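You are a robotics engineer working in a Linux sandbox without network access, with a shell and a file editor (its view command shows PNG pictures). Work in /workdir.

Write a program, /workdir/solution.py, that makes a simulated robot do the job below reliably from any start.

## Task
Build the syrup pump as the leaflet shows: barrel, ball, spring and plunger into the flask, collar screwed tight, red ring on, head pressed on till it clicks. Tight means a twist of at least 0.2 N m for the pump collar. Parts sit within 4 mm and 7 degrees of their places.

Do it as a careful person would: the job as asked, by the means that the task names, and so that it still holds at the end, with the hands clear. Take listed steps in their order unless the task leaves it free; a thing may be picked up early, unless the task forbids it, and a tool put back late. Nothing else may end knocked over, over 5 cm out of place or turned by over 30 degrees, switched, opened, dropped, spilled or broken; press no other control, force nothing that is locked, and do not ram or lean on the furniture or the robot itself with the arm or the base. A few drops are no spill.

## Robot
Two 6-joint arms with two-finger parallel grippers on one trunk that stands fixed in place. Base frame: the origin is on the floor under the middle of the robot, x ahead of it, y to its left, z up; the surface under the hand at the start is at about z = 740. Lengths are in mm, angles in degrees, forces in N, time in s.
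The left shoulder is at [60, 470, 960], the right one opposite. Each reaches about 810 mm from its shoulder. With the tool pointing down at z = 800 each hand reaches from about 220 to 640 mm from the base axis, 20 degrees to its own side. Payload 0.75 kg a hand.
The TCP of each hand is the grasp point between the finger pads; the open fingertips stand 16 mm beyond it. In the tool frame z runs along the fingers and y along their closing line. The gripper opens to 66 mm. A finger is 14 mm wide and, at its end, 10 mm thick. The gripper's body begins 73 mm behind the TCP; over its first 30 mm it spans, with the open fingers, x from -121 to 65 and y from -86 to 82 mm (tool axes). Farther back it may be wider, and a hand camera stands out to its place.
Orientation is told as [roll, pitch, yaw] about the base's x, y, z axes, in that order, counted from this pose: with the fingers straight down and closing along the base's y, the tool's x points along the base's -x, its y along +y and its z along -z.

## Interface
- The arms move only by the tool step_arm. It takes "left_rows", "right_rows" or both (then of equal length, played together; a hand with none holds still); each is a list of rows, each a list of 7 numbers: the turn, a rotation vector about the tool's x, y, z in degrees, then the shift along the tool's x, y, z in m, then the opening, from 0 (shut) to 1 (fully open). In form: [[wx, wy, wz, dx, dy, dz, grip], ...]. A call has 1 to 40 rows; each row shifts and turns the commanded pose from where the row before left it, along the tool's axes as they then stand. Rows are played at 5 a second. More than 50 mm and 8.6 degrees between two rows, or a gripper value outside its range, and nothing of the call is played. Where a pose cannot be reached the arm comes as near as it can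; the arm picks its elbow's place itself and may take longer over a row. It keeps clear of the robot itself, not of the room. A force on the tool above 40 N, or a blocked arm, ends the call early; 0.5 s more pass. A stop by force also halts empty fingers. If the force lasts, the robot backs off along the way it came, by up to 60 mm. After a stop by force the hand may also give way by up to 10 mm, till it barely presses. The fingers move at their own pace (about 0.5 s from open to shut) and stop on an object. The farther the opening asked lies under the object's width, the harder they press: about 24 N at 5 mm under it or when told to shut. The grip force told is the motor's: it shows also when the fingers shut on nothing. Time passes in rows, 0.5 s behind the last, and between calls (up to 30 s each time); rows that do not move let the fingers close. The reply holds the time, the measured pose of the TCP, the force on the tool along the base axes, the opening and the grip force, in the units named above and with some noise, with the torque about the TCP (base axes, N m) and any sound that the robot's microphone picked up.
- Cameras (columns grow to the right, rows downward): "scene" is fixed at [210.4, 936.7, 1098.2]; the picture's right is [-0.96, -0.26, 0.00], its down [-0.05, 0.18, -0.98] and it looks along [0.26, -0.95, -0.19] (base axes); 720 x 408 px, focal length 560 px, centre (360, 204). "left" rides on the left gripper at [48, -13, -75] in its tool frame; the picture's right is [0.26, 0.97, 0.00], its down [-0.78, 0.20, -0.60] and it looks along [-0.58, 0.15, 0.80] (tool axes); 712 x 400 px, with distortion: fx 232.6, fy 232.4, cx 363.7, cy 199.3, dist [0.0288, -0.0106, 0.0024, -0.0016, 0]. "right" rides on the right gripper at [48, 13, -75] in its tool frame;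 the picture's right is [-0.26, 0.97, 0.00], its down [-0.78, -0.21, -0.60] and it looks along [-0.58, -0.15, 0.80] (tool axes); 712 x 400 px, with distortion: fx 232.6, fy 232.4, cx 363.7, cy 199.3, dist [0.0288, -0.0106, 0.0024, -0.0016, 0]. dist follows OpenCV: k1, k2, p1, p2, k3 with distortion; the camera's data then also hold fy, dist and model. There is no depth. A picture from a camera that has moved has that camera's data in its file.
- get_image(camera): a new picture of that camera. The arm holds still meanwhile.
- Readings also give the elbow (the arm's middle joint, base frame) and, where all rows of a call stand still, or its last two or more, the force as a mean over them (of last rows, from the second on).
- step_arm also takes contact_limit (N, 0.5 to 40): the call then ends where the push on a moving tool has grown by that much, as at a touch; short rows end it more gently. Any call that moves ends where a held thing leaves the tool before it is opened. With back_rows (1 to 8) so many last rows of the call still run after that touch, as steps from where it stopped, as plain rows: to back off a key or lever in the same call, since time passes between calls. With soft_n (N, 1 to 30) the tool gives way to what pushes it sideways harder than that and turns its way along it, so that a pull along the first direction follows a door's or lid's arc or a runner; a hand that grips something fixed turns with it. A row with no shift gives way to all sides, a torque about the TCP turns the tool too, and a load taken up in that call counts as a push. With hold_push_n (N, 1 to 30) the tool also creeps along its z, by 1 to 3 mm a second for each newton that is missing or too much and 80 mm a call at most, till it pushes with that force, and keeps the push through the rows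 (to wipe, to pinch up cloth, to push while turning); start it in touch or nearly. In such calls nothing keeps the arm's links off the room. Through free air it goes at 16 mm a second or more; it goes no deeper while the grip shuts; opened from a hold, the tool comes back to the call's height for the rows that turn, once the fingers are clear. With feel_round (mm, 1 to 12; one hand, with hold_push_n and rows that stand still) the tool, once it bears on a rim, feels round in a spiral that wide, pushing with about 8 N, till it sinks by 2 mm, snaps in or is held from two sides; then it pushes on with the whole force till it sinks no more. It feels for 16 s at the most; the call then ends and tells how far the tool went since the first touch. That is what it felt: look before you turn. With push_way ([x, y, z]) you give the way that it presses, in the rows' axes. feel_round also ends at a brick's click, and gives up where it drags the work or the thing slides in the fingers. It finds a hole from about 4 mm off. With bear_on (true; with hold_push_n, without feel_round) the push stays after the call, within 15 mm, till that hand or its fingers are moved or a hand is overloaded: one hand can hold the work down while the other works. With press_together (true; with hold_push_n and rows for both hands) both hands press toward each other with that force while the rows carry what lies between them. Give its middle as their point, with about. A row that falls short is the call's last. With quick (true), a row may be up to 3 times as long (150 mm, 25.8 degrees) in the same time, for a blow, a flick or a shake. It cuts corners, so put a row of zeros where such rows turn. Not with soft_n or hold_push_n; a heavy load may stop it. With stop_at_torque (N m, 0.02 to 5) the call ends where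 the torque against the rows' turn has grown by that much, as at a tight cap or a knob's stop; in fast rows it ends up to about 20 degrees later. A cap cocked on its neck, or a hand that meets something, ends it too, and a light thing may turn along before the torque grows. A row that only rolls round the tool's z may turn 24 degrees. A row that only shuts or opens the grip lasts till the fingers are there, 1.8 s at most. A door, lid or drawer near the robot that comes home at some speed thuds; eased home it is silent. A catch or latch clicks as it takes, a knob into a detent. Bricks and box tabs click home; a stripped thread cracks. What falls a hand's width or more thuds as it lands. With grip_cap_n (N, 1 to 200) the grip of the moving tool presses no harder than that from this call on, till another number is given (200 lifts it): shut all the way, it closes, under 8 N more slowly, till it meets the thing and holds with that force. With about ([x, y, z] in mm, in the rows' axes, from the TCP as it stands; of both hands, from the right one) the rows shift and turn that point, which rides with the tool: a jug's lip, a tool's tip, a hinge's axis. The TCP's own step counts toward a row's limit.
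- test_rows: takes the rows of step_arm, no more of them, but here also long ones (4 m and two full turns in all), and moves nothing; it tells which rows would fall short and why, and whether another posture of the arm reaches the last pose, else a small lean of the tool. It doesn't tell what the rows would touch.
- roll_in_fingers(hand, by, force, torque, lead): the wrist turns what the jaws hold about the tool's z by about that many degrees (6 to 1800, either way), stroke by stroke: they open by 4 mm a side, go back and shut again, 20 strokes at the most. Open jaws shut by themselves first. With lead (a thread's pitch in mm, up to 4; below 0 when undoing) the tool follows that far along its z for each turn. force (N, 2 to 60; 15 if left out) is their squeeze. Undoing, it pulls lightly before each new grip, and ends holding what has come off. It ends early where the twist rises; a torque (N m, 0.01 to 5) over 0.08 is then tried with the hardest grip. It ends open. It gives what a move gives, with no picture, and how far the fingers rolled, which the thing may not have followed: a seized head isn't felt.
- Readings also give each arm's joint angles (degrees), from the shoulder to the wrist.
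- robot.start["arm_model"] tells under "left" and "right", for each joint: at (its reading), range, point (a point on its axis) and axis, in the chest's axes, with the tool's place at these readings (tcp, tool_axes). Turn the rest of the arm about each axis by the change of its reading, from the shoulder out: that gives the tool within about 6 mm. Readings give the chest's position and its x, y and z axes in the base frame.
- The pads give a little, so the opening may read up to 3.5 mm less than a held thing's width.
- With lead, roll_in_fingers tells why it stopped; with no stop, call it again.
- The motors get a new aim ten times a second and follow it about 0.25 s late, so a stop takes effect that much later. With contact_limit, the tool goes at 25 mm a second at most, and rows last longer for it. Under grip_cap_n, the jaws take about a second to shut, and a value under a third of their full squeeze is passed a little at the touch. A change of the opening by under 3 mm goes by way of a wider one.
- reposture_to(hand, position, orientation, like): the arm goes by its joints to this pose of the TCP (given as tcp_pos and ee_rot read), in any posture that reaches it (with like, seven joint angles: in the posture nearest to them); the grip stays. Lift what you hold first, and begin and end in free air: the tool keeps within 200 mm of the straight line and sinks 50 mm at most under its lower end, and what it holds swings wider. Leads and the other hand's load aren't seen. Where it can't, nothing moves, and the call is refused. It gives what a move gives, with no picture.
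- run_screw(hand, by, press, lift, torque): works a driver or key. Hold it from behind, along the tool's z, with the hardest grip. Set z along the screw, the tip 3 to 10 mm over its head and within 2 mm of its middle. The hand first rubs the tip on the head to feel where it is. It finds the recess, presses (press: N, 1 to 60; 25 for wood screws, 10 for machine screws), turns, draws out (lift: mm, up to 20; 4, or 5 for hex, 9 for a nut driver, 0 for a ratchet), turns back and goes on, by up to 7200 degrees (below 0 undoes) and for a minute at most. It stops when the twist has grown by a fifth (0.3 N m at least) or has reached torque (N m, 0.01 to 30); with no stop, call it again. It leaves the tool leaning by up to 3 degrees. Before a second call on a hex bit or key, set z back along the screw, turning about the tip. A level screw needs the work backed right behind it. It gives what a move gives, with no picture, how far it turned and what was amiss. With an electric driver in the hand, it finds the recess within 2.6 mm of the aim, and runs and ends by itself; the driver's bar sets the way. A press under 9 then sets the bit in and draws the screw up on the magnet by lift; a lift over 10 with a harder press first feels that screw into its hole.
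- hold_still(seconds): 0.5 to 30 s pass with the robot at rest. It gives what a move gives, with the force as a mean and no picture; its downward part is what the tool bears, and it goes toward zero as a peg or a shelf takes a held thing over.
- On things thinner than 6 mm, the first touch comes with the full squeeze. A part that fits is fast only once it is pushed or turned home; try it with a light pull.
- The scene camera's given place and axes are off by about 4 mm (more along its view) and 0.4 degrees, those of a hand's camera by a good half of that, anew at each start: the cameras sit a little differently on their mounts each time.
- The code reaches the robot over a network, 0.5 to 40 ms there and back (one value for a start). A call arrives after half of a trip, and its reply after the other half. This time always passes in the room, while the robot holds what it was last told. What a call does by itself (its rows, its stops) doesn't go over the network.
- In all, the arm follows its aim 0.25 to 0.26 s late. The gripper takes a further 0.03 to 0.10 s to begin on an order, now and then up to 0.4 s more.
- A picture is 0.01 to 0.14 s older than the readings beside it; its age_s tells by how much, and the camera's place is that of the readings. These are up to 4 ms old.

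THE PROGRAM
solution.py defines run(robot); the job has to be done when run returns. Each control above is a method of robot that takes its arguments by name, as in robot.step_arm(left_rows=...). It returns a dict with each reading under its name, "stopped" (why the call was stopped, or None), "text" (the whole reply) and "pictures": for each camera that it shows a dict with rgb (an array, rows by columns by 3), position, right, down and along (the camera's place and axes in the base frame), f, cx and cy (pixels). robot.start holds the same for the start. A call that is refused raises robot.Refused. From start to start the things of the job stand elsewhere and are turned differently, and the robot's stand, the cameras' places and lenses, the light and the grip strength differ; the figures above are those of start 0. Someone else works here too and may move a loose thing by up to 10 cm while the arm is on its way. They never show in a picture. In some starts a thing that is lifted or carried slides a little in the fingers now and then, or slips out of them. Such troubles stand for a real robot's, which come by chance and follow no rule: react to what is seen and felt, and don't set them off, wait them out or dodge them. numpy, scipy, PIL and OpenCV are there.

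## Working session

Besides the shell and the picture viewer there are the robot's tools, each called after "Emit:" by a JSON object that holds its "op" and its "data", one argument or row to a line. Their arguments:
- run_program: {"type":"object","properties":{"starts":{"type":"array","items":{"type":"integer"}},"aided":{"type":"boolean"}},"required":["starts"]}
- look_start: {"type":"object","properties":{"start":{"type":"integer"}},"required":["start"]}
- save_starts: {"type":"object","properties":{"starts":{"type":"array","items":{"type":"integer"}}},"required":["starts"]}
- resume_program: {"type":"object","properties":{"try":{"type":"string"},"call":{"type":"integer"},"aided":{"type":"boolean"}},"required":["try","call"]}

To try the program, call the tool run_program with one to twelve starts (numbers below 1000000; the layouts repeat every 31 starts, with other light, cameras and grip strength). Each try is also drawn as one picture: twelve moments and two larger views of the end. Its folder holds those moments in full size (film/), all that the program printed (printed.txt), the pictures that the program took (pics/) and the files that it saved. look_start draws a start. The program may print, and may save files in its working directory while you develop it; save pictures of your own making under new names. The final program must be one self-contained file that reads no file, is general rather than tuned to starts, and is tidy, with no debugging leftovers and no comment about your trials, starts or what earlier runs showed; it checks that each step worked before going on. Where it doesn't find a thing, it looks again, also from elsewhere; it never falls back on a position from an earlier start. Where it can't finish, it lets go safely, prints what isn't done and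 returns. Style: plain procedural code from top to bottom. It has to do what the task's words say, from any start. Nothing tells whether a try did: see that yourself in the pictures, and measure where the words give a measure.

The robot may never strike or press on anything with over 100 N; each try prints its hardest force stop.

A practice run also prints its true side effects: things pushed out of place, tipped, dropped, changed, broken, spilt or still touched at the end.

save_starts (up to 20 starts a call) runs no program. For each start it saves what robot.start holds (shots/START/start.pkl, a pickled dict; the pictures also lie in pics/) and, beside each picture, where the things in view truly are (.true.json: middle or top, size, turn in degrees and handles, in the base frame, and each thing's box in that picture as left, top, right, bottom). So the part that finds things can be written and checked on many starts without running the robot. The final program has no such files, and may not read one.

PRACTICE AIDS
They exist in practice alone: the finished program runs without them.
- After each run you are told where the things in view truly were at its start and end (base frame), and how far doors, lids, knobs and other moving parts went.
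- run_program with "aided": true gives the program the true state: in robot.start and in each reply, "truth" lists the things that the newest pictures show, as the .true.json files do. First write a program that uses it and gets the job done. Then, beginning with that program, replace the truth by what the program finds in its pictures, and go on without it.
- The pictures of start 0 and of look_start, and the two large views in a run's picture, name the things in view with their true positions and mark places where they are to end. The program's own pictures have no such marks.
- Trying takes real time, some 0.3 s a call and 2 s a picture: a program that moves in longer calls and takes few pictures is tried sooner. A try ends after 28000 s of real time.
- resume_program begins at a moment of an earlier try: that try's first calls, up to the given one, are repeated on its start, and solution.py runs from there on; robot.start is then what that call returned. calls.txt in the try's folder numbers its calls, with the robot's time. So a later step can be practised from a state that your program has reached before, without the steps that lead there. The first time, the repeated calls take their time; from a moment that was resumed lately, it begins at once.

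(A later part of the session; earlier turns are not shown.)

```bash
cd /workdir; cat src/70_handle.py src/80_build.py
```

```text
# ---------------------------------------------------------------- taking and setting down

def grips(hand, width):
    """Whether the fingers are shut on something of this width."""
    return width - 4.5 < STATE[hand]["width"] < width + 3


def squared_up(in_hand, height):
    """The part's pose in the hand once the fingers have centred it between them."""
    axis = in_hand[1][:, 2]
    pose = nudged(in_hand, np.r_[0, 0, 0, np.degrees(np.cross(axis, unit(axis * [1, 0, 1])))], height)
    return moved(pose, -carry(pose, (0, 0, height)) * [0, 1, 0])


def shove(name, detour):
    """Shoves a part that can't be gripped where it lies, or the flask that is in the way."""
    shoved, shift, hand, tool = choose_shove(name, detour)
    park(OTHER[hand])
    reach_in(hand, tool, 0)
    shift_thing(shoved, shift)
    move_straight(hand, moved(tool, shift + 7 * unit(shift)), 2)
    move_straight(hand, moved(tool, shift), 2)
    back_off(hand)


def take(name, detour):
    """Has a close look at the part and picks it up, with whichever hand does it better."""
    things = STATE["things"]
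    grip = choose_grip(name, things[name], detour)
    if grip is None:
        sight_part(name, views_round(middle_of(name, things[name]), 70, 160))
        grip = choose_grip(name, things[name], detour)
    for _ in range(3):
        if grip is None and is_over_pump(middle_of(name, things[name])):
            STATE["unchecked"] = [name]
            raise Trouble(f"the {name} can't be taken off the pump")
        if grip is None:
            return shove(name, detour)
        hand, looked_from = grip["hand"], grip["tool"]
        park(OTHER[hand])
        set_grip(hand, FULL_OPEN)
        views = two_looks(hand, moved(looked_from, 45 * UP), solids_of(name, things[name]), standing_solids(but=(name,)))
        if misses_pump(views[-1]):
            seek_pump()
        pose = sight_part(name, views)
        grip = choose_grip(name, things[name], detour, grip)
        if grip and grip["hand"] == hand and np.linalg.norm(grip["tool"][0] - looked_from[0]) < 30 \
                and np.trace(grip["tool"][1].T @ looked_from[1]) > 2.6:
            break
    else:
        raise Trouble(f"the looks at the {name} do not agree")
    arm, (height, width) = STATE[hand], grip["pinch"]
    reach_in(hand, moved(grip["tool"], np.maximum(pose[0] - things[name][0], [-np.inf, -np.inf, -2])), grip["opening"])
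    in_hand = squared_up(relative(tool_pose(hand), pose), height)
    set_grip(hand, 0)
    if not grips(hand, width):
        set_grip(hand, grip["opening"])
        raise Trouble(f"the fingers missed the {name}")
    del things[name]
    STATE["ruled_out"].clear()
    arm.update(holds=name, in_hand=in_hand, pinch=grip["pinch"])
    move_straight(hand, moved(tool_pose(hand), 22 * UP), 4)
    back_off(hand)
    sight_load(hand, [look(hand)])


def let_go(hand, pose):
    """Opens the fingers on a part that is to stay at this pose, and backs off."""
    arm = STATE[hand]
    STATE["things"][arm["holds"]], arm["holds"] = pose, None
    set_grip(hand, arm["pinch"][1] + 12)
    back_off(hand)


def put_down(hand):
    """Sets the held part down where the left hand can take it well."""
    arm = STATE[hand]
    park(OTHER[hand])
    name, (pose, in_hand) = arm["holds"], choose_place(hand)
    hold_as(hand, in_hand)
    travel(hand, joints_for(hand, *tool_for(moved(pose, 25 * UP), in_hand)))
    sight_load(hand, [look(hand)])
    if np.trace(arm["in_hand"][1].T @ in_hand[1]) < 2.95:
        raise Trouble(f"the {name} has turned in the fingers")
    tool = tool_for(pose, arm["in_hand"])
    move_straight(hand, moved(tool, 7 * UP), 4)
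    settle(hand, moved(tool, 7 * UP), level=1.5, height=2, tries=3)
    for depth in (2, 5, 8, 11):
        move_straight(hand, moved(tool, -depth * UP), 1.2)
        if tool_pose(hand)[0][2] > tool[0][2] - depth + 2.5:
            break
    play(hand, [bearing_down(hand, arm["q"], 0)])
    if not grips(hand, arm["pinch"][1]) or tool_pose(hand)[0][2] > tool[0][2] + 7:
        raise Trouble(f"the {name} did not come down on the table")
    let_go(hand, pose)


def hold_as(hand, in_hand):
    """Takes another of the poses that come to the same for the held part."""
    arm = STATE[hand]
    pinched = carry(arm["in_hand"], (0, 0, arm["pinch"][0]))
    arm["in_hand"], arm["pinch"] = in_hand, ((pinched - in_hand[0]) @ in_hand[1][:, 2], arm["pinch"][1])


def regain():
    """After a mishap: notes what has left the fingers, and takes both hands into free air."""
    for hand in HANDS:
        arm = STATE[hand]
        name = arm["holds"]
        if name and not grips(hand, arm["pinch"][1]):
            print(f"the {name} has slipped out of the fingers")
            place, arm["holds"] = middle_of(name, chain(tool_pose(hand), arm["in_hand"])), None
            lose_sight_of(name, place)
            if is_over_pump(place):
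                STATE["things"][name], STATE["unchecked"], STATE["slipped"] = on_pump(SEAT[name]), [name], True
        if not arm["holds"] and arm["grip"] == 0:
            set_grip(hand, arm["width"] + 14)
        try:
            back_off(hand)
        except Trouble as trouble:
            print(trouble)


# ---------------------------------------------------------------- building the pump

ORDER = ("barrel", "ball", "spring", "plunger", "collar", "ring", "head")
PITCH = 4.0

# The narrow passes on a part's way down: the height on the part that leads, and the height on the pump that it meets.
PASSES = {"barrel": ((0, 150), (64, 150)), "ball": (), "spring": ((0, 153),), "plunger": ((0, 153),),
          "collar": ((17, None), (0, 153)), "ring": ((0, None),), "head": ((0, None),)}

# Offsets for one try after another, along and across the camera's line of sight, as shares of a part's play.
PROBES = np.array([[0, 0, 0], [0.4, 0, 0], [1, 0, 0], [-1, 0, 0], [0, 1, 0], [0, -1, 0]])


def centre_line(height):
    """The point at this height on the line that the next part has to follow."""
    point = on_pump(height)[0]
    if "plunger" not in STATE["built"]:
        return point
    foot, axes = STATE["things"]["plunger"]
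    return foot + axes[:, 2] * (point[2] - foot[2]) / axes[2, 2]


def put_on(name, plan):
    """Lowers the part in the left hand into or onto the pump, and lets go of it there."""
    arm = STATE["left"]
    _, in_hand, angle, _ = plan
    hold_as("left", in_hand)
    park("right")
    look_at_pump(tool_for(on_pump(ENTRY[name] + 18, angle), in_hand))
    end = let_go_height(name, arm["in_hand"], arm["pinch"][1])
    if end is None or abs(lean_of(arm["in_hand"]) - lean_of(in_hand)) > 6 \
            or reachable("left", tool_for(on_pump(ENTRY[name] + 12, angle), arm["in_hand"])) is None:
        raise Trouble(f"the {name} has shifted in the fingers")
    deep_enough = end + 3.5 if name == "spring" else max(end + 5, LET_GO[name][1] + 3)
    line_of_sight = tool_for(on_pump(0, angle), in_hand)[1] @ (PAD - LEFT_CAMERA_PLACE)
    aside = about_z(bearing(line_of_sight)) @ PROBES[STATE["probes"]] * (3 if name == "spring" else 1.8)

    def lower(height, lead, step, offset=0.0):
        """Brings the part's lower end to this height, with the point lead above it on the centre line."""
        tool = tool_for((centre_line(height + lead) + offset - lead * UP, about_z(angle)), arm["in_hand"])
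        move_straight("left", tool, step)
        return tool

    def is_above(height):
        return chain(tool_pose("left"), arm["in_hand"])[0][2] > on_pump(height)[0][2]

    def gets_past(height, lead):
        """Lines the part up over a narrow pass and takes it through, at a second push if need be."""
        settle("left", lower(height + 3.5, lead, 3, aside), carry(arm["in_hand"], (0, 0, lead)), 0.6)
        for more in (0, 3):
            lower(max(height - 8, end) - more, lead, 1.5, aside)
            if not is_above(max(height - 4.4, deep_enough)):
                return True
        return False

    travel("left", joints_for("left", *tool_for((centre_line(ENTRY[name] + 14), about_z(angle)), arm["in_hand"])))
    stem_top = STATE["things"]["plunger"][0][2] + HEIGHT["plunger"] - on_pump(0)[0][2] if "plunger" in STATE["built"] else 0
    passed = all(gets_past((height or stem_top) - lead, lead) for lead, height in PASSES[name])
    if passed:
        if name == "ball":
            settle("left", lower(end + 2, 6, 3), middle_of(name, arm["in_hand"]), 0.8)
        lower(end, 0, 2.5)
        view = look("left")
        sight_load("left", [view])
        passed = STATE["probes"] > 1 or not misses_pump(view)
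    if not passed or is_above(deep_enough) or not grips("left", arm["pinch"][1]):
        STATE["probes"] += 1
        if grips("left", arm["pinch"][1]):
            rise = ENTRY[name] + 14 - (chain(tool_pose("left"), arm["in_hand"])[0] - on_pump(0)[0])[2]
            move_straight("left", moved(tool_pose("left"), rise * UP), 3)
        raise Trouble(f"the {name} did not go on")
    STATE["unchecked"], STATE["slipped"] = [name], False
    held = chain(tool_pose("left"), arm["in_hand"])
    let_go("left", on_pump(end, bearing(held[1][:, 0])) if name in UNFASTENED else on_pump(SEAT[name]))


def is_on(name):
    """Looks whether the part that was let go over the pump has got where it should. If not, notes where it is."""
    things, seat = STATE["things"], on_pump(SEAT[name])
    set_grip("left", FULL_OPEN)
    seen, pose = name in ("ball", "spring") and is_in_bore(name), seat
    if not seen and name != "ball":
        seen, pose = sight_on_pump(name, look_at_pump(moved(tool_pose("left"), 5 * UP)))
        seat = on_pump(SEAT[name])
    STATE["unchecked"] = []
    if not seen:
        lose_sight_of(name, seat[0])
        return False
    high = pose[0][2] - seat[0][2]
    if -4 < high < UNFASTENED.get(name, 0) + 4.5 and np.linalg.norm((pose[0] - seat[0])[:2]) < 4 \
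            and angle_between(pose[1][:, 2], UP) < 7:
        things[name] = on_pump(SEAT[name] + high * (name in UNFASTENED), bearing(pose[1][:, 0]))
        return True
    things[name] = pose
    return False


def add_part(name):
    """Gets the part onto the pump, starting over from wherever a mishap leaves it."""
    detour = 6.0
    for _ in range(24):
        try:
            hand = next((hand for hand in HANDS if STATE[hand]["holds"]), None)
            plan = hand == "left" and STATE["probes"] < len(PROBES) \
                and way_onto_pump(name, STATE[hand]["in_hand"], STATE[hand]["pinch"][1], 2)
            if plan:
                put_on(name, plan)
            elif hand:
                put_down(hand)
                detour += 6
            elif STATE["unchecked"]:
                if is_on(name):
                    STATE["built"].append(name)
                    if name in ("ball", "spring"):
                        del STATE["things"][name]
                    return
                print(f"the {name} is not in its place")
            elif name in STATE["things"]:
                STATE["probes"] = 0
                take(name, detour)
            else:
                search(name)
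        except Trouble as trouble:
            print(trouble)
            regain()
    raise Hopeless(f"the {name} could not be put on")


def plan_stroke(name, wanted):
    """The best stroke that turns a part on the pump toward the angle wanted: the tool's first pose and the angle."""
    pose, way = STATE["things"][name], 1 if wanted > 0 else -1
    pinched, steps = pose[0] + {"collar": 14, "head": 22}[name] * UP, int(np.ceil(abs(wanted) / 10))
    strokes = []
    for lean in (0, 7, -7, 14, -14, 24, -24):
        frames = [about_z(way * angle) @ about_y(180 - lean) for angle in range(0, 360, 10)]
        tools = [(pinched - 9 * axes[:, 2], axes) for axes in frames]
        postures = [reachable("left", tool, 3) for tool in tools] * 2
        for first in range(36):
            if postures[first] is None or name == "head" and abs(frames[first][:, 1] @ pose[1][:, 0]) > 0.6:
                continue
            last = first
            while last - first < steps and postures[last + 1] is not None and abs(postures[last + 1] - postures[last]).max() < 30:
                last += 1
            cost = 10 * (1 - (last - first) / max(steps, 1)) + abs(lean) / 5 + posture_cost(postures[first]) / 3
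            strokes.append((cost, tools[first], postures[first:last + 1]))
    for _, tool, path in cheapest_first(strokes)[:30]:
        if is_clear("left", path[::3], FULL_OPEN, standing_solids(but=(name,)), None, 2, 2) \
                and way_out("left", tool, FULL_OPEN, standing_solids())[0] > 2:
            return tool, way * min(abs(wanted), 10 * (len(path) - 1))
    raise Trouble(f"the {name} is out of reach for turning")


def sight_for_turning(name, wanted):
    """Looks at the part on the pump from where the hand will grip it. Returns how high it is above its seat."""
    tool = plan_stroke(name, wanted)[0]
    park("right")
    set_grip("left", FULL_OPEN)
    STATE["built"].remove(name)
    STATE["unchecked"] = [name]
    try:
        seen, pose = sight_on_pump(name, look_at_pump(moved(tool, way_out("left", tool, FULL_OPEN, standing_solids())[1])))
    finally:
        STATE["built"].append(name)
        STATE["unchecked"] = []
    if not seen:
        raise Trouble(f"the {name} is not to be seen on the pump")
    STATE["things"][name] = middle_of(name, pose) - HEIGHT[name] / 2 * UP, about_z(bearing(pose[1][:, 0]))
    return STATE["things"][name][0][2] - on_pump(SEAT[name])[0][2]


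def grip_for_turning(name, tool):
    reach_in("left", tool, FULL_OPEN)
    set_grip("left", 0)
    if not grips("left", PINCHES[name][0][1]):
        set_grip("left", FULL_OPEN)
        raise Trouble(f"the fingers missed the {name}")


def release():
    play("left", [bearing_down("left", STATE["left"]["q"], 0)])
    set_grip("left", FULL_OPEN)
    back_off("left")


def turn_on_pump(name, wanted):
    """Grips a part on the pump and turns it toward the angle wanted. Returns whether it got there in this stroke."""
    tool, angle = plan_stroke(name, wanted)
    grip_for_turning(name, tool)
    tool, pose = tool_pose("left"), STATE["things"][name]
    path = [spun(tool, pose[0], a) for a in np.linspace(0, angle, int(abs(angle) / 6) + 2)[1:]]
    if follow("left", [joints_for("left", *tool) for tool in path]):
        raise Trouble(f"the hand was stopped while it turned the {name}")
    STATE["things"][name] = spun(pose, pose[0], angle)
    return angle == wanted


def screw_stroke(press, idle):
    """Turns the collar on by one stroke. Returns the twist that it took beyond the idle torque at the hardest."""
    tool, span = plan_stroke("collar", -330)
    grip_for_turning("collar", tool)
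    tool = np.r_[tool[0][:2], tool_pose("left")[0][2]], tool[1]
    angle, twists = 0, [0.0] * 4
    while angle >= span and twists[-1] < 0.36 and min(twists[-3:]) < 0.28 and min(twists[-6:]) < 0.14:
        pose = moved(spun(tool, STATE["things"]["collar"][0], angle), PITCH * angle / 360 * UP)
        if play("left", [bearing_down("left", joints_for("left", *pose), press)] * (1 if angle else 2)):
            raise Trouble("the hand was stopped while it turned the collar")
        torque = STATE["reply"]["left_torque"][2]
        if angle and len(idle) < 25:
            idle.append(torque)
        twists.append(torque - np.median(idle) if len(idle) > 5 else 0)
        angle -= 3 if twists[-1] > 0.09 else 10
    release()
    return max(twists)


def tighten():
    """Screws the collar down till it is on its seat and has taken a firm twist."""
    idle, twist, press = [], 0.0, 6.0
    for _ in range(24):
        try:
            high = sight_for_turning("collar", -330)
            if twist > 0.26 and high < 2.5:
                return
            if twist > 0.26:
                print("the collar binds above its seat")
                turn_on_pump("collar", 120)
                release()
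                twist = 0.0
            else:
                press = min(press + 3 * (twist > 0.12), 15)
                twist = screw_stroke(press, idle)
        except Trouble as trouble:
            print(trouble)
            regain()
    raise Hopeless("the collar could not be screwed tight")


def press_home():
    """Presses the gripped head down, harder and harder, till it clicks."""
    tool = tool_pose("left")
    for force in range(4, 23, 3):
        here = np.r_[tool[0][:2], tool_pose("left")[0][2]], tool[1]
        if play("left", [bearing_down("left", joints_for("left", *here), force)] * 2):
            raise Trouble("the hand was stopped while it pressed the head")
        if STATE["reply"].get("heard"):
            play("left", [bearing_down("left", STATE["left"]["q"], force)] * 2)
            return True
    return False


def finish_head():
    """Turns the spout over the label and presses the head on till it clicks."""
    presses, clicked, STATE["label"] = 0, False, None
    for _ in range(12):
        try:
            if STATE["label"] is None:
                STATE["label"] = find_label()
            high = sight_for_turning("head", wrap(STATE["label"] - bearing(STATE["things"]["head"][1][:, 0])))
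            off = wrap(STATE["label"] - bearing(STATE["things"]["head"][1][:, 0]))
            if abs(off) < 3.5 and high < 2 and (clicked or presses > 1):
                return
            if turn_on_pump("head", off) and not (clicked and high < 2):
                clicked, presses = press_home() or clicked, presses + 1
            release()
        except Trouble as trouble:
            print(trouble)
            regain()
    raise Hopeless("the head could not be pressed home with its spout over the label")


def stand_down():
    """Sets down what is still held and takes both hands clear."""
    for hand in HANDS:
        for _ in range(3):
            try:
                if STATE[hand]["holds"]:
                    put_down(hand)
                travel(hand, REST)
                break
            except Trouble as trouble:
                print(trouble)
                regain()


def run(robot):
    begin(robot)
    done = []
    try:
        first_look()
        for name in ORDER:
            add_part(name)
            if name == "collar":
                tighten()
            if name == "head":
                finish_head()
            done.append(name)
            print(f"the {name} is in place")
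    except (Trouble, Hopeless, robot.Refused) as trouble:
        print(f"Not done: {', '.join(name for name in ORDER if name not in done)}, because {trouble}")
        regain()
    stand_down()
```

```bash
cd /workdir; cat exp/still.py; echo ------; cat dev_wrap.py; echo ------; cat devlib.py; echo -----; cat tmp/ed.py; cat build.sh final.sh; ls runs | tail -30
```

```text
def _resume(robot):
    d=_pickle.load(open('/workdir/runs/043_start208/log.pkl','rb'))
    s=[s for s in d['snaps'] if s[1]=='sight plunger'][0]
    STATE.clear(); STATE.update(s[2]); STATE['robot']=robot
    take_reply(robot.start)
    P=STATE['things']['plunger']
    def one(t,p):
        v=make_view('right',p); pix,nor=board_rim(v); a,b=rays(v,pix),rays(v,pix+nor)
        x,er,_=solve(lambda x: rim_misfit((v['pose'][0]+[x[0],x[1],0],v['pose'][1]),a,b),[0,0],[5,5],2,4)
        print(t,STATE['reply']['time'],v['q'],p['position'],p['along'],p['age_s'],'rim',x,'plunger',best_shift([v],solids_of('plunger',P),shifts_within((10,10,0),.5),1.2)[1])
    ps=[robot.get_image(camera='right')['pictures']['right'] for _ in range(2)]
    for p in ps: one('at once',p)
    for k in range(3):
        play('right',[STATE['right']['command']]); one('held',robot.get_image(camera='right')['pictures']['right'])
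    q=STATE['right']['q'].copy()
    for k in range(3):
        travel('right',np.array([35.33,46.15,56.73,-2.85,75.03,-3.54])); travel('right',q+[0,.1,-.2,0,0,0]*np.array(k)); one('again',robot.get_image(camera='right')['pictures']['right'])
        play('right',[STATE['right']['command']]); one('held',robot.get_image(camera='right')['pictures']['right'])
------

# ---- development only
import pickle as _pickle, traceback as _tb, time as _time, copy as _copy
class _Rec:
    def __init__(s,r): s.r=r; s.start=r.start; s.Refused=r.Refused; s.log=[]; s.n=0; s.t=0; s._put('start',{},r.start)
    def _put(s,name,kw,rep):
        s.t=rep.get('time',s.t)
        d={k:v for k,v in rep.items() if k!='pictures'}; d['pictures']={c:{k:v for k,v in p.items() if k!='rgb'} for c,p in (rep.get('pictures') or {}).items()}
        s.log.append(dict(n=s.n,name=name,kw=kw,rep=d,cal={h:{k:np.copy(v) for k,v in STATE[h].items() if k in('offsets','flex','mount','command','q','width')} for h in HANDS if h in STATE}))
        if rep.get('heard') or rep.get('stopped'): _say('!!',name,rep.get('heard'),rep.get('stopped'))
    def __getattr__(s,name):
        def f(**kw):
            s.n+=1; rep=getattr(s.r,name)(**kw); s._put(name,kw,rep); return rep
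        return f
NOTES=[]; SNAPS=[]; _R=[]
def _say(*a):
    if _R:
        with open('dev.txt','a') as f: _print(f'[{_R[0].n} {_R[0].t:.0f}s]',*a,file=f)
import builtins as _b
_print=_b.print
def print(*a):
    _print(*a)
    with open('dev.txt','a') as f: _print(*a,file=f)
def truth(name):
    for e in _R[0].log[::-1]:
        for t in e['rep'].get('truth') or []:
            if name==t['name'].split()[-1]: return t
def _tr(name):
    t,f=truth(name),truth('flask')
    if not t or not f: return ''
    d=np.array(t['centre'],float)-f['centre']+[0,0,75]
    if name=='head': d-=19.5*heading(t['yaw']-90)
    return f"<true d{d[:2]} low {d[2]-HEIGHT[name]/2:.1f} tilt {t['tilt']} relyaw {wrap(t['yaw']-f['yaw']):.0f}>"
def _inh(h,n):
    t=truth(n)
    if not t: return ''
    P=chain(tool_pose(h),STATE[h]['in_hand']); c=carry(P,[19.5*(n=='head'),0,HEIGHT[n]/2])
    return f"<err {(c-t['centre']).round(1)} tilt {angle_between(P[1][:,2],UP):.0f}/{t['tilt']}>"
def _snap(tag):
    s={k:_copy.deepcopy(v) for k,v in STATE.items() if k not in('robot','reply','left','right')}
    for h in HANDS: s[h]={k:_copy.deepcopy(v) for k,v in STATE[h].items() if k!='first picture'}
    SNAPS.append((_R[0].n,tag,s))
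def _note(tag,views,solids):
    for v in views: NOTES.append((tag,v.get('n'),v['pose'],solids))
def _hook(name,before=None,after=None):
    f=globals()[name]
    def g(*a,**k):
        c=before(*a,**k) if before else None
        r=f(*a,**k)
        if after: after(r,c,*a,**k)
        return r
    globals()[name]=g
def _p(name,pose): return f"{middle_of(name,pose)} ax{pose[1][:,2]}"
def _hooks():
    T=lambda: STATE['things']
    _hook('look',None,lambda r,c,h: r.update(n=_R[0].n))
    _hook('first_look',None,lambda r,c: _say('found',{n:middle_of(n,p).round().tolist() for n,p in T().items()}))
    _hook('add_part',lambda n:(_snap('add '+n),_say('== add',n)))
    _hook('tighten',lambda:(_snap('tighten'),_say('== tighten')))
    _hook('finish_head',lambda:(_snap('finish'),_say('== finish head')))
    _hook('search',lambda n:(_snap('search '+n),_say('search',n)),lambda r,c,n:_say('  ->',_p(n,T()[n])))
    _hook('take',lambda n,d:_snap('take '+n),lambda r,c,n,d:_say('took',n,[(h,STATE[h]['width'],STATE['reply'][h+'_gripper_force']) for h in HANDS if STATE[h]['holds']]))
    _hook('choose_grip',None,lambda g,c,n,p,d,like=None: like and _say('grip',g and f"{g['hand']} cost {g['cost']:.1f} gap {g['gap']:.1f} pinch {g['pinch']} tilt {angle_between(g['tool'][1][:,2],-UP):.0f}"))
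    _hook('sight_part',lambda n,V:(_snap('sight '+n),T()[n])[1],lambda r,c,n,V:(_note('part '+n,V,solids_of(n,r)),_say('sight',n,'moved',middle_of(n,r)-middle_of(n,c),'ax',r[1][:,2],'like %.2f'%likeness(n,r,V,standing_solids(but=(n,))))))
    def ld(r,c,h,V):
        a=STATE[h]; n=a['holds']; _say('load',n,'like %.2f'%r,'d',carry(a['in_hand'],(0,0,a['pinch'][0]))-carry(c,(0,0,a['pinch'][0])),'lean %.1f>%.1f'%(lean_of(c),lean_of(a['in_hand'])),'y %.1f'%np.degrees(a['in_hand'][1][1,2]),'w',a['width'],_inh(h,n))
        _note('load '+n,V[-1:],solids_of(n,chain(true_pose(h,V[-1]['q']),a['in_hand'])))
    _hook('sight_load',lambda h,V:STATE[h]['in_hand'],ld)
    _hook('sight_pump',lambda V:(_snap('pump'),T()['flask'][0])[1],lambda r,c,V:(_note('pump',V,pump_solids()),_say('pump',r,'d',T()['flask'][0]-c,'like %.2f'%best_shift(V,pump_solids(but=('flask',)) or pump_solids(),np.zeros((1,3)),1.2,[s for n in STATE['unchecked']+['flask']*bool(STATE['built']) for s in solids_of(n,T()[n])])[0],T()['plunger'][1][:,2] if 'plunger' in STATE['built'] else '')))
    _hook('sight_on_pump',None,lambda r,c,n,V:(_note('on '+n,V,solids_of(n,r[1])),_say('on pump',n,r[0],'at',r[1][0]-T()['flask'][0],'tilt %.1f'%angle_between(r[1][1][:,2],UP),'yaw %.1f'%bearing(r[1][1][:,0]),'like %.2f'%likeness(n,r[1],V,standing_solids(but=(n,))),_tr(n))))
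    _hook('bore_colours',None,lambda r,c,v:(_note('bore '+STATE['unchecked'][0],[v],solids_of('barrel',T()['barrel'])),_say('bore',np.array(r))))
    _hook('is_in_bore',None,lambda r,c,n:_say('in bore',n,r,_tr(n)))
    _hook('choose_shove',None,lambda r,c,n,d:_say('SHOVE',n,r[:3],'tilt %.0f'%angle_between(r[3][1][:,2],-UP)))
    _hook('put_on',lambda n,p:(_snap('put '+n),_say('put on',n,'lean %.0f'%lean_of(p[1]),'angle',p[2],'end',p[3])))
    _hook('put_down',lambda h:(_snap('down'),_say('put down',h)))
    _hook('let_go',lambda h,p:_say('let go',STATE[h]['holds'],'held at',middle_of(STATE[h]['holds'],chain(tool_pose(h),STATE[h]['in_hand']))-middle_of(STATE[h]['holds'],p),'F',STATE['reply'][h+'_ft_force']))
    _hook('settle',None,lambda r,c,*a,**k: (np.hypot(*r[:2])>1.3 or abs(r[2])>3) and _say('settle left',r))
    _hook('screw_stroke',lambda *a:_R[0].n,lambda r,c,*a:_say('stroke twist',r,'tq',' '.join('%d'%round(100*e['rep']['left_torque'][2]) for e in _R[0].log[c:] if 'left_rows' in e['kw'] and e['kw']['left_rows'][0][6]==0),'grip',max(e['rep'].get('left_gripper_force',0) for e in _R[0].log[c:])))
    _hook('find_label',None,lambda r,c:_say('label',r,'true',truth('flask') and wrap(truth('flask')['yaw']-90)))
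    _hook('press_home',None,lambda r,c:_say('pressed',r,STATE['reply']['left_ft_force']))
    _hook('regain',lambda:_say('regain'))
_run=run
def run(robot):
    np.set_printoptions(precision=2,suppress=True,linewidth=200)
    open('dev.txt','w').close(); r=_Rec(robot); _R[:]=[r]; NOTES.clear(); SNAPS.clear(); t=_time.process_time()
    if not globals().get('_HOOKED'): _hooks(); globals()['_HOOKED']=True
    try: (globals().get('_resume') or _run)(r)
    except Exception: print(_tb.format_exc())
    finally:
        _say('END cpu %.0f'%(_time.process_time()-t))
        _pickle.dump(dict(log=r.log,notes=NOTES,snaps=SNAPS),open('log.pkl','wb'))
------
import glob, pickle, os, sys
for _f in sorted(glob.glob('/workdir/src/*.py')): exec(compile(open(_f).read(),_f,'exec'))
np.set_printoptions(precision=2,suppress=True,linewidth=200)
def load(run):
    d=pickle.load(open(f'/workdir/runs/{run}/log.pkl','rb'))
    fs=sorted((int(os.path.basename(f).split('_')[0]),f) for f in glob.glob(f'/workdir/runs/{run}/pics/*.png')); first=fs[0][0] if fs and len(fs)==sum(len(e['rep']['pictures']) for e in d['log']) and d['log'][0]['rep']['pictures'] else -1
    it=iter([f for n,f in fs if n!=first])
    for e in d['log']:
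        e['files']={h:(f'/workdir/runs/{run}/pics/{first:03d}_{h}.png' if e['n']==0 else next(it,None)) for h in e['rep']['pictures']}
    return d['log'],d['notes']
def getpic(run,e,h):
    p=dict(e['rep']['pictures'][h]); p['rgb']=cv2.imread(e['files'][h])[...,::-1].copy(); return p
def reset():
    STATE.clear(); STATE.update({'things':{},'built':[],'ruled_out':[],'unchecked':[],'last place':{},'leaflet':None,'board':np.zeros(3)})
    for h in HANDS: STATE[h]={"offsets": np.zeros(6), "flex": np.zeros(6), "mount": np.zeros(6), "grip": 66.0,"holds":None,"lost":False}
def views_of(run,only=None,cal=False):
    L,_=load(run); reset(); out=[]
    for e in L:
        if 'left_tcp_pos' in e['rep']: take_reply(e['rep'])
        for h in e['rep']['pictures']:
            if h in HANDS and (only is None or e['n'] in only):
                if cal and e['cal']:
                    for g in HANDS: STATE[g].update({k:e['cal'][g][k] for k in('offsets','flex','mount')})
                v=make_view(h,getpic(run,e,h)); v['n']=e['n']; out.append(v)
    return out
def truths(run):
    T={}
    for e in load(run)[0]:
        for t in e['rep'].get('truth') or []: T[t['name'].split()[-1]]=t
    return T
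def show(ims,cols,path='/workdir/tmp/a.png',gamma=.75):
    ims=[np.dstack([i]*3) if i.ndim==2 else i for i in ims]; H=max(i.shape[0] for i in ims); W=max(i.shape[1] for i in ims)
    ims=[np.pad(i,((0,H-i.shape[0]),(0,W-i.shape[1]),(0,0))) for i in ims]
    while len(ims)%cols: ims.append(np.zeros_like(ims[0]))
    a=np.vstack([np.hstack(ims[k:k+cols]) for k in range(0,len(ims),cols)])
    cv2.imwrite(path,(255*(np.clip(a,0,255)/255.)**gamma).astype(np.uint8)[...,::-1])
def calibrated(run):
    V=views_of(run,only=range(50))
    for h in HANDS: calibrate_mount(h,[v for v in V if v['hand']==h and v['width']>20])
    V=V[2:]
    for v in V: v['pose']=camera_pose(v['hand'],v['q'])
    m=calibrate_joints(V); return V,m
def overlay(v,solids,size=None,zoom=None,blockers=(),centre=None,out=400,text=''):
    pts,_=edges_seen(v,solids,blockers); allp=project(v,surface_points(solids,8))
    u=np.round((allp.min(0)+allp.max(0))/2 if centre is None else project(v,centre)); s=int(size or min(np.ptp(allp,axis=0).max()*1.2+14,400)); z=out/s
    im=cv2.warpAffine(whitened(v)*200,np.array([[z,0,out/2-z*u[0]],[0,z,out/2-z*u[1]]]),(out,out),flags=cv2.INTER_CUBIC)
    for q in project(v,pts): cv2.circle(im,tuple(np.round(((q-u)*z+out/2)*8).astype(int).tolist()),6,(0,255,0),-1,shift=3)
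    im=im[::-1,::-1].copy(); cv2.putText(im,f"{v.get('n','')} {text}",(3,14),0,.5,(255,255,0),1); return im
def run_of(st): return os.path.basename(sorted(glob.glob(f'/workdir/runs/*_start{st}'))[-1])
def x_pose(t,B=None,b=None):
    name=t['name'].split()[-1]; c=np.array(t['centre'],float); d=0
    if b is not None:
        d=B[2]-wrap(b['yaw']+90); c=np.r_[B[:2],0]+about_z(d)@(c-[*b['centre'][:2],0])
    if name=='leaflet': return np.r_[c[:2],740]-101*heading(t['yaw']+90+d),about_z(t['yaw']+90+d)
    R=about_z(t['yaw']-90+d)@about_y(t['tilt'] if name!='ball' else 0)
    return c-R@[19.5*(name=='head'),0,HEIGHT[name]/2],R
def survey_data(st):
    """calibrated survey views and true poses in the believed frame"""
    f=f'/workdir/tmp/ds/{st}.pkl'; run=os.path.basename(sorted(glob.glob(f'/workdir/runs/*_start{st}'))[0])
    if not os.path.exists(f):
        V,m=calibrated(run); os.makedirs('/workdir/tmp/ds',exist_ok=True)
        pickle.dump({k:v for k,v in STATE.items() if k!='reply'},open(f,'wb'))
    V=views_of(run,only=range(50))[2:]; STATE.update(pickle.load(open(f,'rb'))); [STATE[h].update(holds=None,lost=False) for h in HANDS]
    for v in V: v['pose']=camera_pose(v['hand'],v['q'])
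    T=truths(run); STATE['things']={}
    return V,{n:x_pose(T[n],STATE['board'],T['board']) for n in T if n in SHAPES or n=='leaflet'}
def restore(run,n,tag=None):
    """STATE as at the last snapshot up to call n, with the arms as at call n"""
    d=pickle.load(open(f'/workdir/runs/{run}/log.pkl','rb')); L,_=load(run)
    s=[s for s in d['snaps'] if s[0]<=n and (tag is None or s[1]==tag)][-1]; STATE.clear(); STATE.update(s[2])
    for h in HANDS: STATE[h]['first picture']=getpic(run,L[0],h)
    take_reply([e for e in L if e['n']<=n and 'left_tcp_pos' in e['rep']][-1]['rep']); return s[:2]
-----
def sub(f,a,b):
    s=open('/workdir/src/'+f).read(); assert s.count(a)==1,(f,s.count(a),a); open('/workdir/src/'+f,'w').write(s.replace(a,b))
def cut(f,start,end,new):
    s=open('/workdir/src/'+f).read(); assert s.count(start)==1,(f,start); i=s.index(start); j=s.index(end,i+1) if end else len(s); open('/workdir/src/'+f,'w').write(s[:i]+new+s[j:])
#!/bin/bash
# build.sh [extra files...] : development build
cat src/*.py "$@" dev_wrap.py > solution.py
python3 -m py_compile solution.py
#!/bin/bash
cat src/*.py > solution.py
python3 -m py_compile solution.py && md5sum solution.py
036_start1001
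036_start1002
036_start1003
036_start1004
036_start1005
036_start1006
036_start1007
036_start1008
036_start1009
036_start1010
036_start1011
037_start92
038_start142
039_start143
040_start92
041_start142
042_start143
043_start1001
043_start200
043_start201
043_start202
043_start203
043_start204
043_start205
043_start206
043_start207
043_start208
043_start209
043_start210
044_start208
```

```bash
cd /workdir; cat tmp/near.py; echo ----; cat tmp/calls.py; echo ----; cat tmp/n2.py; echo; ls tmp/*.py; tail -40 runs/043_start208/dev.txt
```

```text
import sys,glob,re
import numpy as np
for d in sorted(glob.glob(f'/workdir/runs/{sys.argv[1]}_*')):
    out=[]; part=''
    for l in open(d+'/dev.txt'):
        l=l.rstrip()
        m=re.search(r'== (.*)',l)
        if m: part=m[1]
        if not l.startswith('[') and 'is in place' not in l: out.append(f'{part}: {l[:90]}')
        m=re.search(r'settle left \[(.*)\]',l)
        if m:
            v=np.array(m[1].split(),float)
            if np.hypot(*v[:2])>2.3 or abs(v[2])>4: out.append(f'{part}: {l}')
        m=re.search(r'(sight \w+|load \w+|pump True|on pump \w+).* like (\S+)',l)
        if m and float(m[2])<0.245: out.append(f'{part}: {l[:150]}')
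        m=re.search(r'grip \w+ cost (\S+) gap (\S+)',l)
        if m and float(m[2])<4.5: out.append(f'{part}: {l}')
        if 'SHOVE' in l or 'search' in l or ('!!' in l and 'snap' not in l and 'click' not in l): out.append(f'{part}: {l[:120]}')
        m=re.search(r'F \[(.*)\]',l)
        if m and abs(np.array(m[1].split(','),float)).max()>11: out.append(f'{part}: {l[:120]}')
        if 'END' in l: end=l
    print('==',d.split('/')[-1],end)
    for o in out[:int(sys.argv[2]) if len(sys.argv)>2 else 14]: print('   ',o)
----
from devlib import *
run=sys.argv[1]; L,N=load(run); a=int(sys.argv[2]) if len(sys.argv)>2 else 0; b=int(sys.argv[3]) if len(sys.argv)>3 else 10**6; nm=sys.argv[4].split(',') if len(sys.argv)>4 else []
for e in L:
    r=e['rep']
    if not a<=e['n']<=b or 'left_tcp_pos' not in r: continue
    h='right' if 'right_rows' in e['kw'] or e['kw'].get('hand')=='right' or e['kw'].get('camera')=='right' else 'left'
    txt=' | '.join(l for l in r['text'].split('\n') if not l.startswith(('left_','right_','chest','time','left joints','right joints')))[:200]
    T={t['name'].split()[-1]:t for t in r.get('truth') or []}
    print(e['n'],e['name'][:6],h[0],len(e['kw'].get(h+'_rows',[])),'t%.0f'%r['time'],np.array(r[h+'_tcp_pos']),np.delete(r[h+'_joint angles'],2),'w',r[h+'_grip_width'],'F',r[h+'_ft_force'],[(n,T[n]['centre'],T[n]['tilt']) for n in nm if n in T] or '',txt if e['name']!='get_image' else '')
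----
from devlib import *
run=sys.argv[1]; a,b=int(sys.argv[2]),int(sys.argv[3]); L,N=load(run)
ims=[]
for e in L:
    if a<=e['n']<=b and e['name']=='get_image':
        h=e['kw']['camera']; restore(run,e['n']); v=make_view(h,getpic(run,e,h)); im=(whitened(v)*200).astype(np.float32)
        for tag,n,pose,solids in N:
            if n==e['n']:
                v['pose']=pose
                for q in project(v,edges_seen(v,solids,spacing=5)[0]): cv2.circle(im,tuple(np.round(q*8).astype(int).tolist()),5,(0,255,0),-1,shift=3)
        im=im[::-1,::-1].copy(); cv2.putText(im,str(e['n'])+h,(3,16),0,.6,(255,255,0),1); ims.append(im)
show(ims,int(sys.argv[4]) if len(sys.argv)>4 else 2)

tmp/bore.py
tmp/bore2.py
tmp/bore3.py
tmp/calls.py
tmp/campos.py
tmp/cover.py
tmp/crops.py
tmp/d0.py
tmp/d1.py
tmp/d2.py
tmp/d3.py
tmp/d4.py
tmp/d5.py
tmp/e.py
tmp/e1.py
tmp/ed.py
tmp/f1.py
tmp/f2.py
tmp/f3.py
tmp/f4.py
tmp/f5.py
tmp/f6.py
tmp/f7.py
tmp/fing.py
tmp/fing2.py
tmp/fing3.py
tmp/fit1.py
tmp/fit2.py
tmp/fit3.py
tmp/fit4.py
tmp/fric.py
tmp/fs.py
tmp/gone.py
tmp/gone2.py
tmp/gone3.py
tmp/hand.py
tmp/hist.py
tmp/l23.py
tmp/lab.py
tmp/lab2.py
tmp/lab3.py
tmp/lag.py
tmp/lag2.py
tmp/lag3.py
tmp/lag4.py
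tmp/lay.py
tmp/leaf.py
tmp/lk.py
tmp/mem.py
tmp/multi.py
tmp/n2.py
tmp/near.py
tmp/notes.py
tmp/odd.py
tmp/offs.py
tmp/p208.py
tmp/pairs.py
tmp/pairs2.py
tmp/pick.py
tmp/plan.py
tmp/plan_survey.py
tmp/pp.py
tmp/prof.py
tmp/r92.py
tmp/r92b.py
tmp/rep.py
tmp/rimall.py
tmp/rimall2.py
tmp/sl.py
tmp/sp.py
tmp/sp2.py
tmp/sp3.py
tmp/sp4.py
tmp/stand.py
tmp/t.py
tmp/t1.py
tmp/t2.py
tmp/t3.py
tmp/top.py
tmp/tops.py
tmp/undef.py
tmp/why.py
tmp/z.py
tmp/zstat.py
[155 260s] pump True d [-0.89  2.16 -0.5 ] like 0.58 
[159 264s] load ball like 0.26 d [ 0.37 -0.02 -0.  ] lean -0.0>0.0 y 0.0 w 9.9 <err [-7.4  0.6 -4.3] tilt 0/18>
[159 264s] let go ball held at [-0.66  0.42 66.45] F [0.4, 0.3, 2.1]
[164 270s] bore [1.  0.1]
[164 270s] in bore ball True <true d[0. 0.] low 86.0 tilt 28 relyaw -174>
the ball is in place
[164 270s] == add spring
[171 281s] sight spring moved [0.19 0.24 0.  ] ax [-0.  0.  1.] like 0.44
[171 281s] grip right cost 9.2 gap 12.6 pinch (22, 15.2) tilt 10
[179 291s] settle left [0.62 1.3  0.74]
[182 294s] load spring like 0.43 d [-0.15 -0.09 -0.  ] lean -9.4>-9.4 y -0.0 w 14.0 <err [-7.8  3.8 -0.3] tilt 1/1>
[182 294s] took spring [('right', 14.0, 33.0)]
[182 294s] put down right
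[184 300s] load spring like 0.54 d [-0.1  -0.09 -0.  ] lean -9.4>-9.4 y 0.0 w 14.0 <err [-8.5  3.9 -1.6] tilt 0/0>
[188 305s] let go spring held at [ 0.96  1.64 -1.9 ] F [1.0, 2.0, -0.8]
[197 322s] sight spring moved [ 1.22 -0.17  0.  ] ax [-0. -0.  1.] like 0.40
[197 322s] grip left cost 0.1 gap 28.7 pinch (22, 15.2) tilt 0
[204 331s] load spring like 0.39 d [ 0.03 -0.1   0.  ] lean 0.2>0.2 y 0.0 w 14.3 <err [-8.3  1.7 -0.6] tilt 0/0>
[204 331s] took spring [('left', 14.3, 32.7)]
[204 331s] put on spring lean 0 angle 135 end 143
[209 338s] load spring like 0.47 d [-0.91  0.19  0.  ] lean 0.2>0.2 y 0.0 w 14.3 <err [-8.9  1.4 -1.1] tilt 0/0>
[209 338s] pump True d [ 0.22  0.08 -0.  ] like 0.59 
[214 344s] load spring like 0.47 d [0.05 0.05 0.  ] lean 0.2>0.2 y 0.0 w 14.3 <err [-9.5  1.7 -0.9] tilt 0/0>
[214 344s] let go spring held at [ 0.07  0.49 43.8 ] F [2.0, -0.3, 1.5]
[219 350s] bore [1.   0.18]
[219 350s] in bore spring True <true d[0. 1.] low 99.0 tilt 0 relyaw 27>
the spring is in place
[219 350s] == add plunger
[225 359s] sight plunger moved [ 2.88  3.1  -3.75] ax [-0. -0.  1.] like 0.38
[225 359s] grip right cost 6.3 gap 30.0 pinch (60, 10) tilt 0
[228 364s] settle left [-0.17  1.29 -0.07]
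[230 366s] settle left [-1.37 -0.49 -1.7 ]
the fingers missed the plunger
[232 369s] regain
the plunger is not where it was
[239 376s] regain
[239 376s] search plunger
Not done: plunger, collar, ring, head, because the plunger is not to be found
[380 590s] regain
[384 603s] END cpu 100
```

```bash
cd /workdir; cat tmp/p208.py; ./py tmp/calls.py 043_start208 228 260 plunger | cut -c1-260
```

```text
from devlib import *
run='043_start208'; L,N=load(run)
print(restore(run,225,'sight plunger'))
print({h:(STATE[h]['offsets'],STATE[h]['flex'],STATE[h]['mount']) for h in HANDS}, STATE['board'])
print(STATE['things']['plunger'][0], carry(board_pose(),(105,5,0)))
V=[]
for n in (223,225):
    e=[e for e in L if e['n']==n][0]; take_reply([x for x in L if x['n']<=n and 'left_tcp_pos' in x['rep']][-1]['rep'])
    p=getpic(run,e,'right'); v=make_view('right',p); V.append(v); print(n,v['q'],v['pose'][0],p['position'],p['age_s'], np.array(p['along']), v['pose'][1][:,2])
for k,v in enumerate(V):
    P=STATE['things']['plunger']
    s,sh=best_shift([v],solids_of('plunger',P),shifts_within((10,10,0),.5),1.2); print(k,s,sh)
    s,sh=best_shift([v],solids_of('plunger',P),shifts_within((10,10,8),1),1.2); print(k,s,sh)
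    s,sh=best_shift([v],holders(),shifts_within((10,10,0),.5),1.2); print(' holders',k,s,sh)
    pix,nor=board_rim(v); print(' rim',np.percentile(rim_misfit(v['pose'],rays(v,pix),rays(v,pix+nor)),[10,30,50,70,90]))
print(best_shift(V,solids_of('plunger',P),shifts_within((14,14,12),1),1.2))
for n,t,pose,sol in N:
    if t==225: print(sol[0][1])
take_reply(L[230]['rep']); print(carry(tool_pose('right'),PAD),tool_pose('right')[1])
228 step_a r 6 t364 [ 521.1 -116.   820.5] [38.4 55.4 46.5 -2.8 76.2  1.1] w 25.8 F [1.1, 0.4, 1.3] [('plunger', [517.0, -126.0, 785.0], 0)] 
229 step_a r 5 t366 [ 522.5 -114.1  813.3] [38.4 56.2 46.3 -2.5 75.2  1.1] w 25.8 F [-4.4, -3.6, 0.8] [('plunger', [517.0, -126.0, 785.0], 0)] 
230 step_a r 1 t366 [ 522.2 -114.3  813.1] [38.4 56.2 46.3 -2.5 75.3  1.1] w 25.8 F [-4.5, -3.9, 1.2] [('plunger', [517.0, -126.0, 785.0], 0)] 
231 step_a r 2 t368 [ 521.8 -113.9  813.1] [38.4 56.2 46.3 -2.3 75.4  1.1] w 0.0 F [-5.2, -4.6, 0.6] [('plunger', [509.0, -131.0, 786.0], 18)] 
232 step_a r 2 t369 [ 522.  -114.   813.1] [38.4 56.2 46.2 -2.4 75.4  1.2] w 25.6 F [-3.3, -3.2, 0.6] [('plunger', [509.0, -131.0, 786.0], 17)] 
233 step_a r 8 t371 [ 524.  -112.6  852.1] [38.4 53.9 43.2 -2.5 79.9  1.2] w 25.6 F [6.7, 5.0, -1.5] [('plunger', [509.0, -131.0, 786.0], 17)] 
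234 step_a r 2 t372 [ 523.3 -113.   852.6] [38.4 53.8 43.3 -2.5 80.2  1.1] w 66.2 F [1.3, 0.1, -3.3] [('plunger', [509.0, -131.0, 786.0], 17)] 
235 step_a r 4 t374 [501.8 -82.1 858.7] [42.3 55.7 38.5 -2.9 83.7  4.8] w 66.2 F [-8.5, -8.0, -0.1] [('plunger', [509.0, -131.0, 786.0], 17)] 
237 repost r 0 t375 [503.  -82.2 860. ] [42.3 55.7 38.1 -3.1 83.9  4.8] w 66.2 F [5.6, 5.0, -0.2] [('plunger', [509.0, -131.0, 786.0], 17)] 
238 step_a r 5 t376 [ 553.6 -134.4  858.4] [35.1 60.9 28.5 -2.6 89.1 -2.2] w 66.2 F [-9.0, -6.6, 0.3] [('plunger', [509.0, -131.0, 786.0], 17)] 
240 step_a r 2 t378 [ 554.  -134.3  858.6] [35.1 61.1 28.  -2.6 89.3 -2.2] w 66.2 F [-9.5, -4.9, 0.7] [('plunger', [509.0, -131.0, 786.0], 17)] 
241 step_a r 14 t381 [475.8 -61.5 908.6] [45.4 53.9 32.4 -2.7 92.  89.1] w 66.2 F [9.2, 8.4, 0.2] [('plunger', [509.0, -131.0, 786.0], 17)] 
243 step_a r 11 t384 [ 449.8 -123.4  908.8] [42.6 35.4 66.5 -2.5 76.5 26.6] w 66.2 F [6.1, 6.0, -1.4] [('plunger', [509.0, -131.0, 786.0], 17)] 
245 step_a r 13 t387 [ 501.9 -183.3  909.2] [ 34.   36.2  65.   -2.9  76.8 -56.9] w 66.2 F [-1.8, -0.3, 1.4] [('plunger', [509.0, -131.0, 786.0], 17)] 
247 step_a r 13 t390 [ 558.1 -178.3  908.6] [  31.2   51.5   37.    -2.4   89.9 -135.1] w 66.2 F [-8.6, -4.8, -0.9] [('plunger', [509.0, -131.0, 786.0], 17)] 
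249 step_a r 26 t398 [ 334.3 -381.2 1012.9] [ 17.9 -11.7 111.9   0.1  81.1  17.4] w 66.2 F [3.5, 1.7, 1.7] [('plunger', [509.0, -131.0, 786.0], 17)] 
250 step_a l 2 t399 [ 332.7  382.5 1012.6] [ 17.8 -12.2 112.4   0.   80.8  18.2] w 0.0 F [1.5, -0.2, 0.4] [('plunger', [509.0, -131.0, 786.0], 17)] 
251 step_a l 10 t402 [283.1 166.7 960.7] [ 69.9  -3.1 121.2 -41.9  51.9  98.7] w 0.0 F [0.3, -0.1, 2.7] [('plunger', [509.0, -131.0, 786.0], 17)] 
253 repost l 0 t403 [283.  167.  960.6] [ 69.9  -3.1 121.2 -41.9  52.   98.8] w 0.0 F [-0.1, 0.3, -1.7] [('plunger', [509.0, -131.0, 786.0], 17)] 
254 step_a l 10 t405 [316.9  54.4 980.5] [55.  32.  59.1  8.  95.2 40. ] w 0.0 F [-5.3, 6.8, -2.3] [('plunger', [509.0, -131.0, 786.0], 17)] 
256 step_a l 6 t407 [319.5 -39.6 994.7] [63.  36.  50.1  0.  80.  59.9] w 0.0 F [-3.1, 8.7, -2.5] [('plunger', [509.0, -131.0, 786.0], 17)] 
258 step_a l 7 t409 [473.6 -16.2 985.8] [ 54.   45.2  38.9 -15.1  71.1  28. ] w 0.0 F [-6.7, 8.6, -2.8] [('plunger', [509.0, -131.0, 786.0], 17)] 
260 step_a l 12 t412 [309.9 106.1 986.2] [ 42.1   3.1 110.   43.   48.9 -58.1] w 0.0 F [4.0, -4.0, 0.0] [('plunger', [509.0, -131.0, 786.0], 17)] 
```

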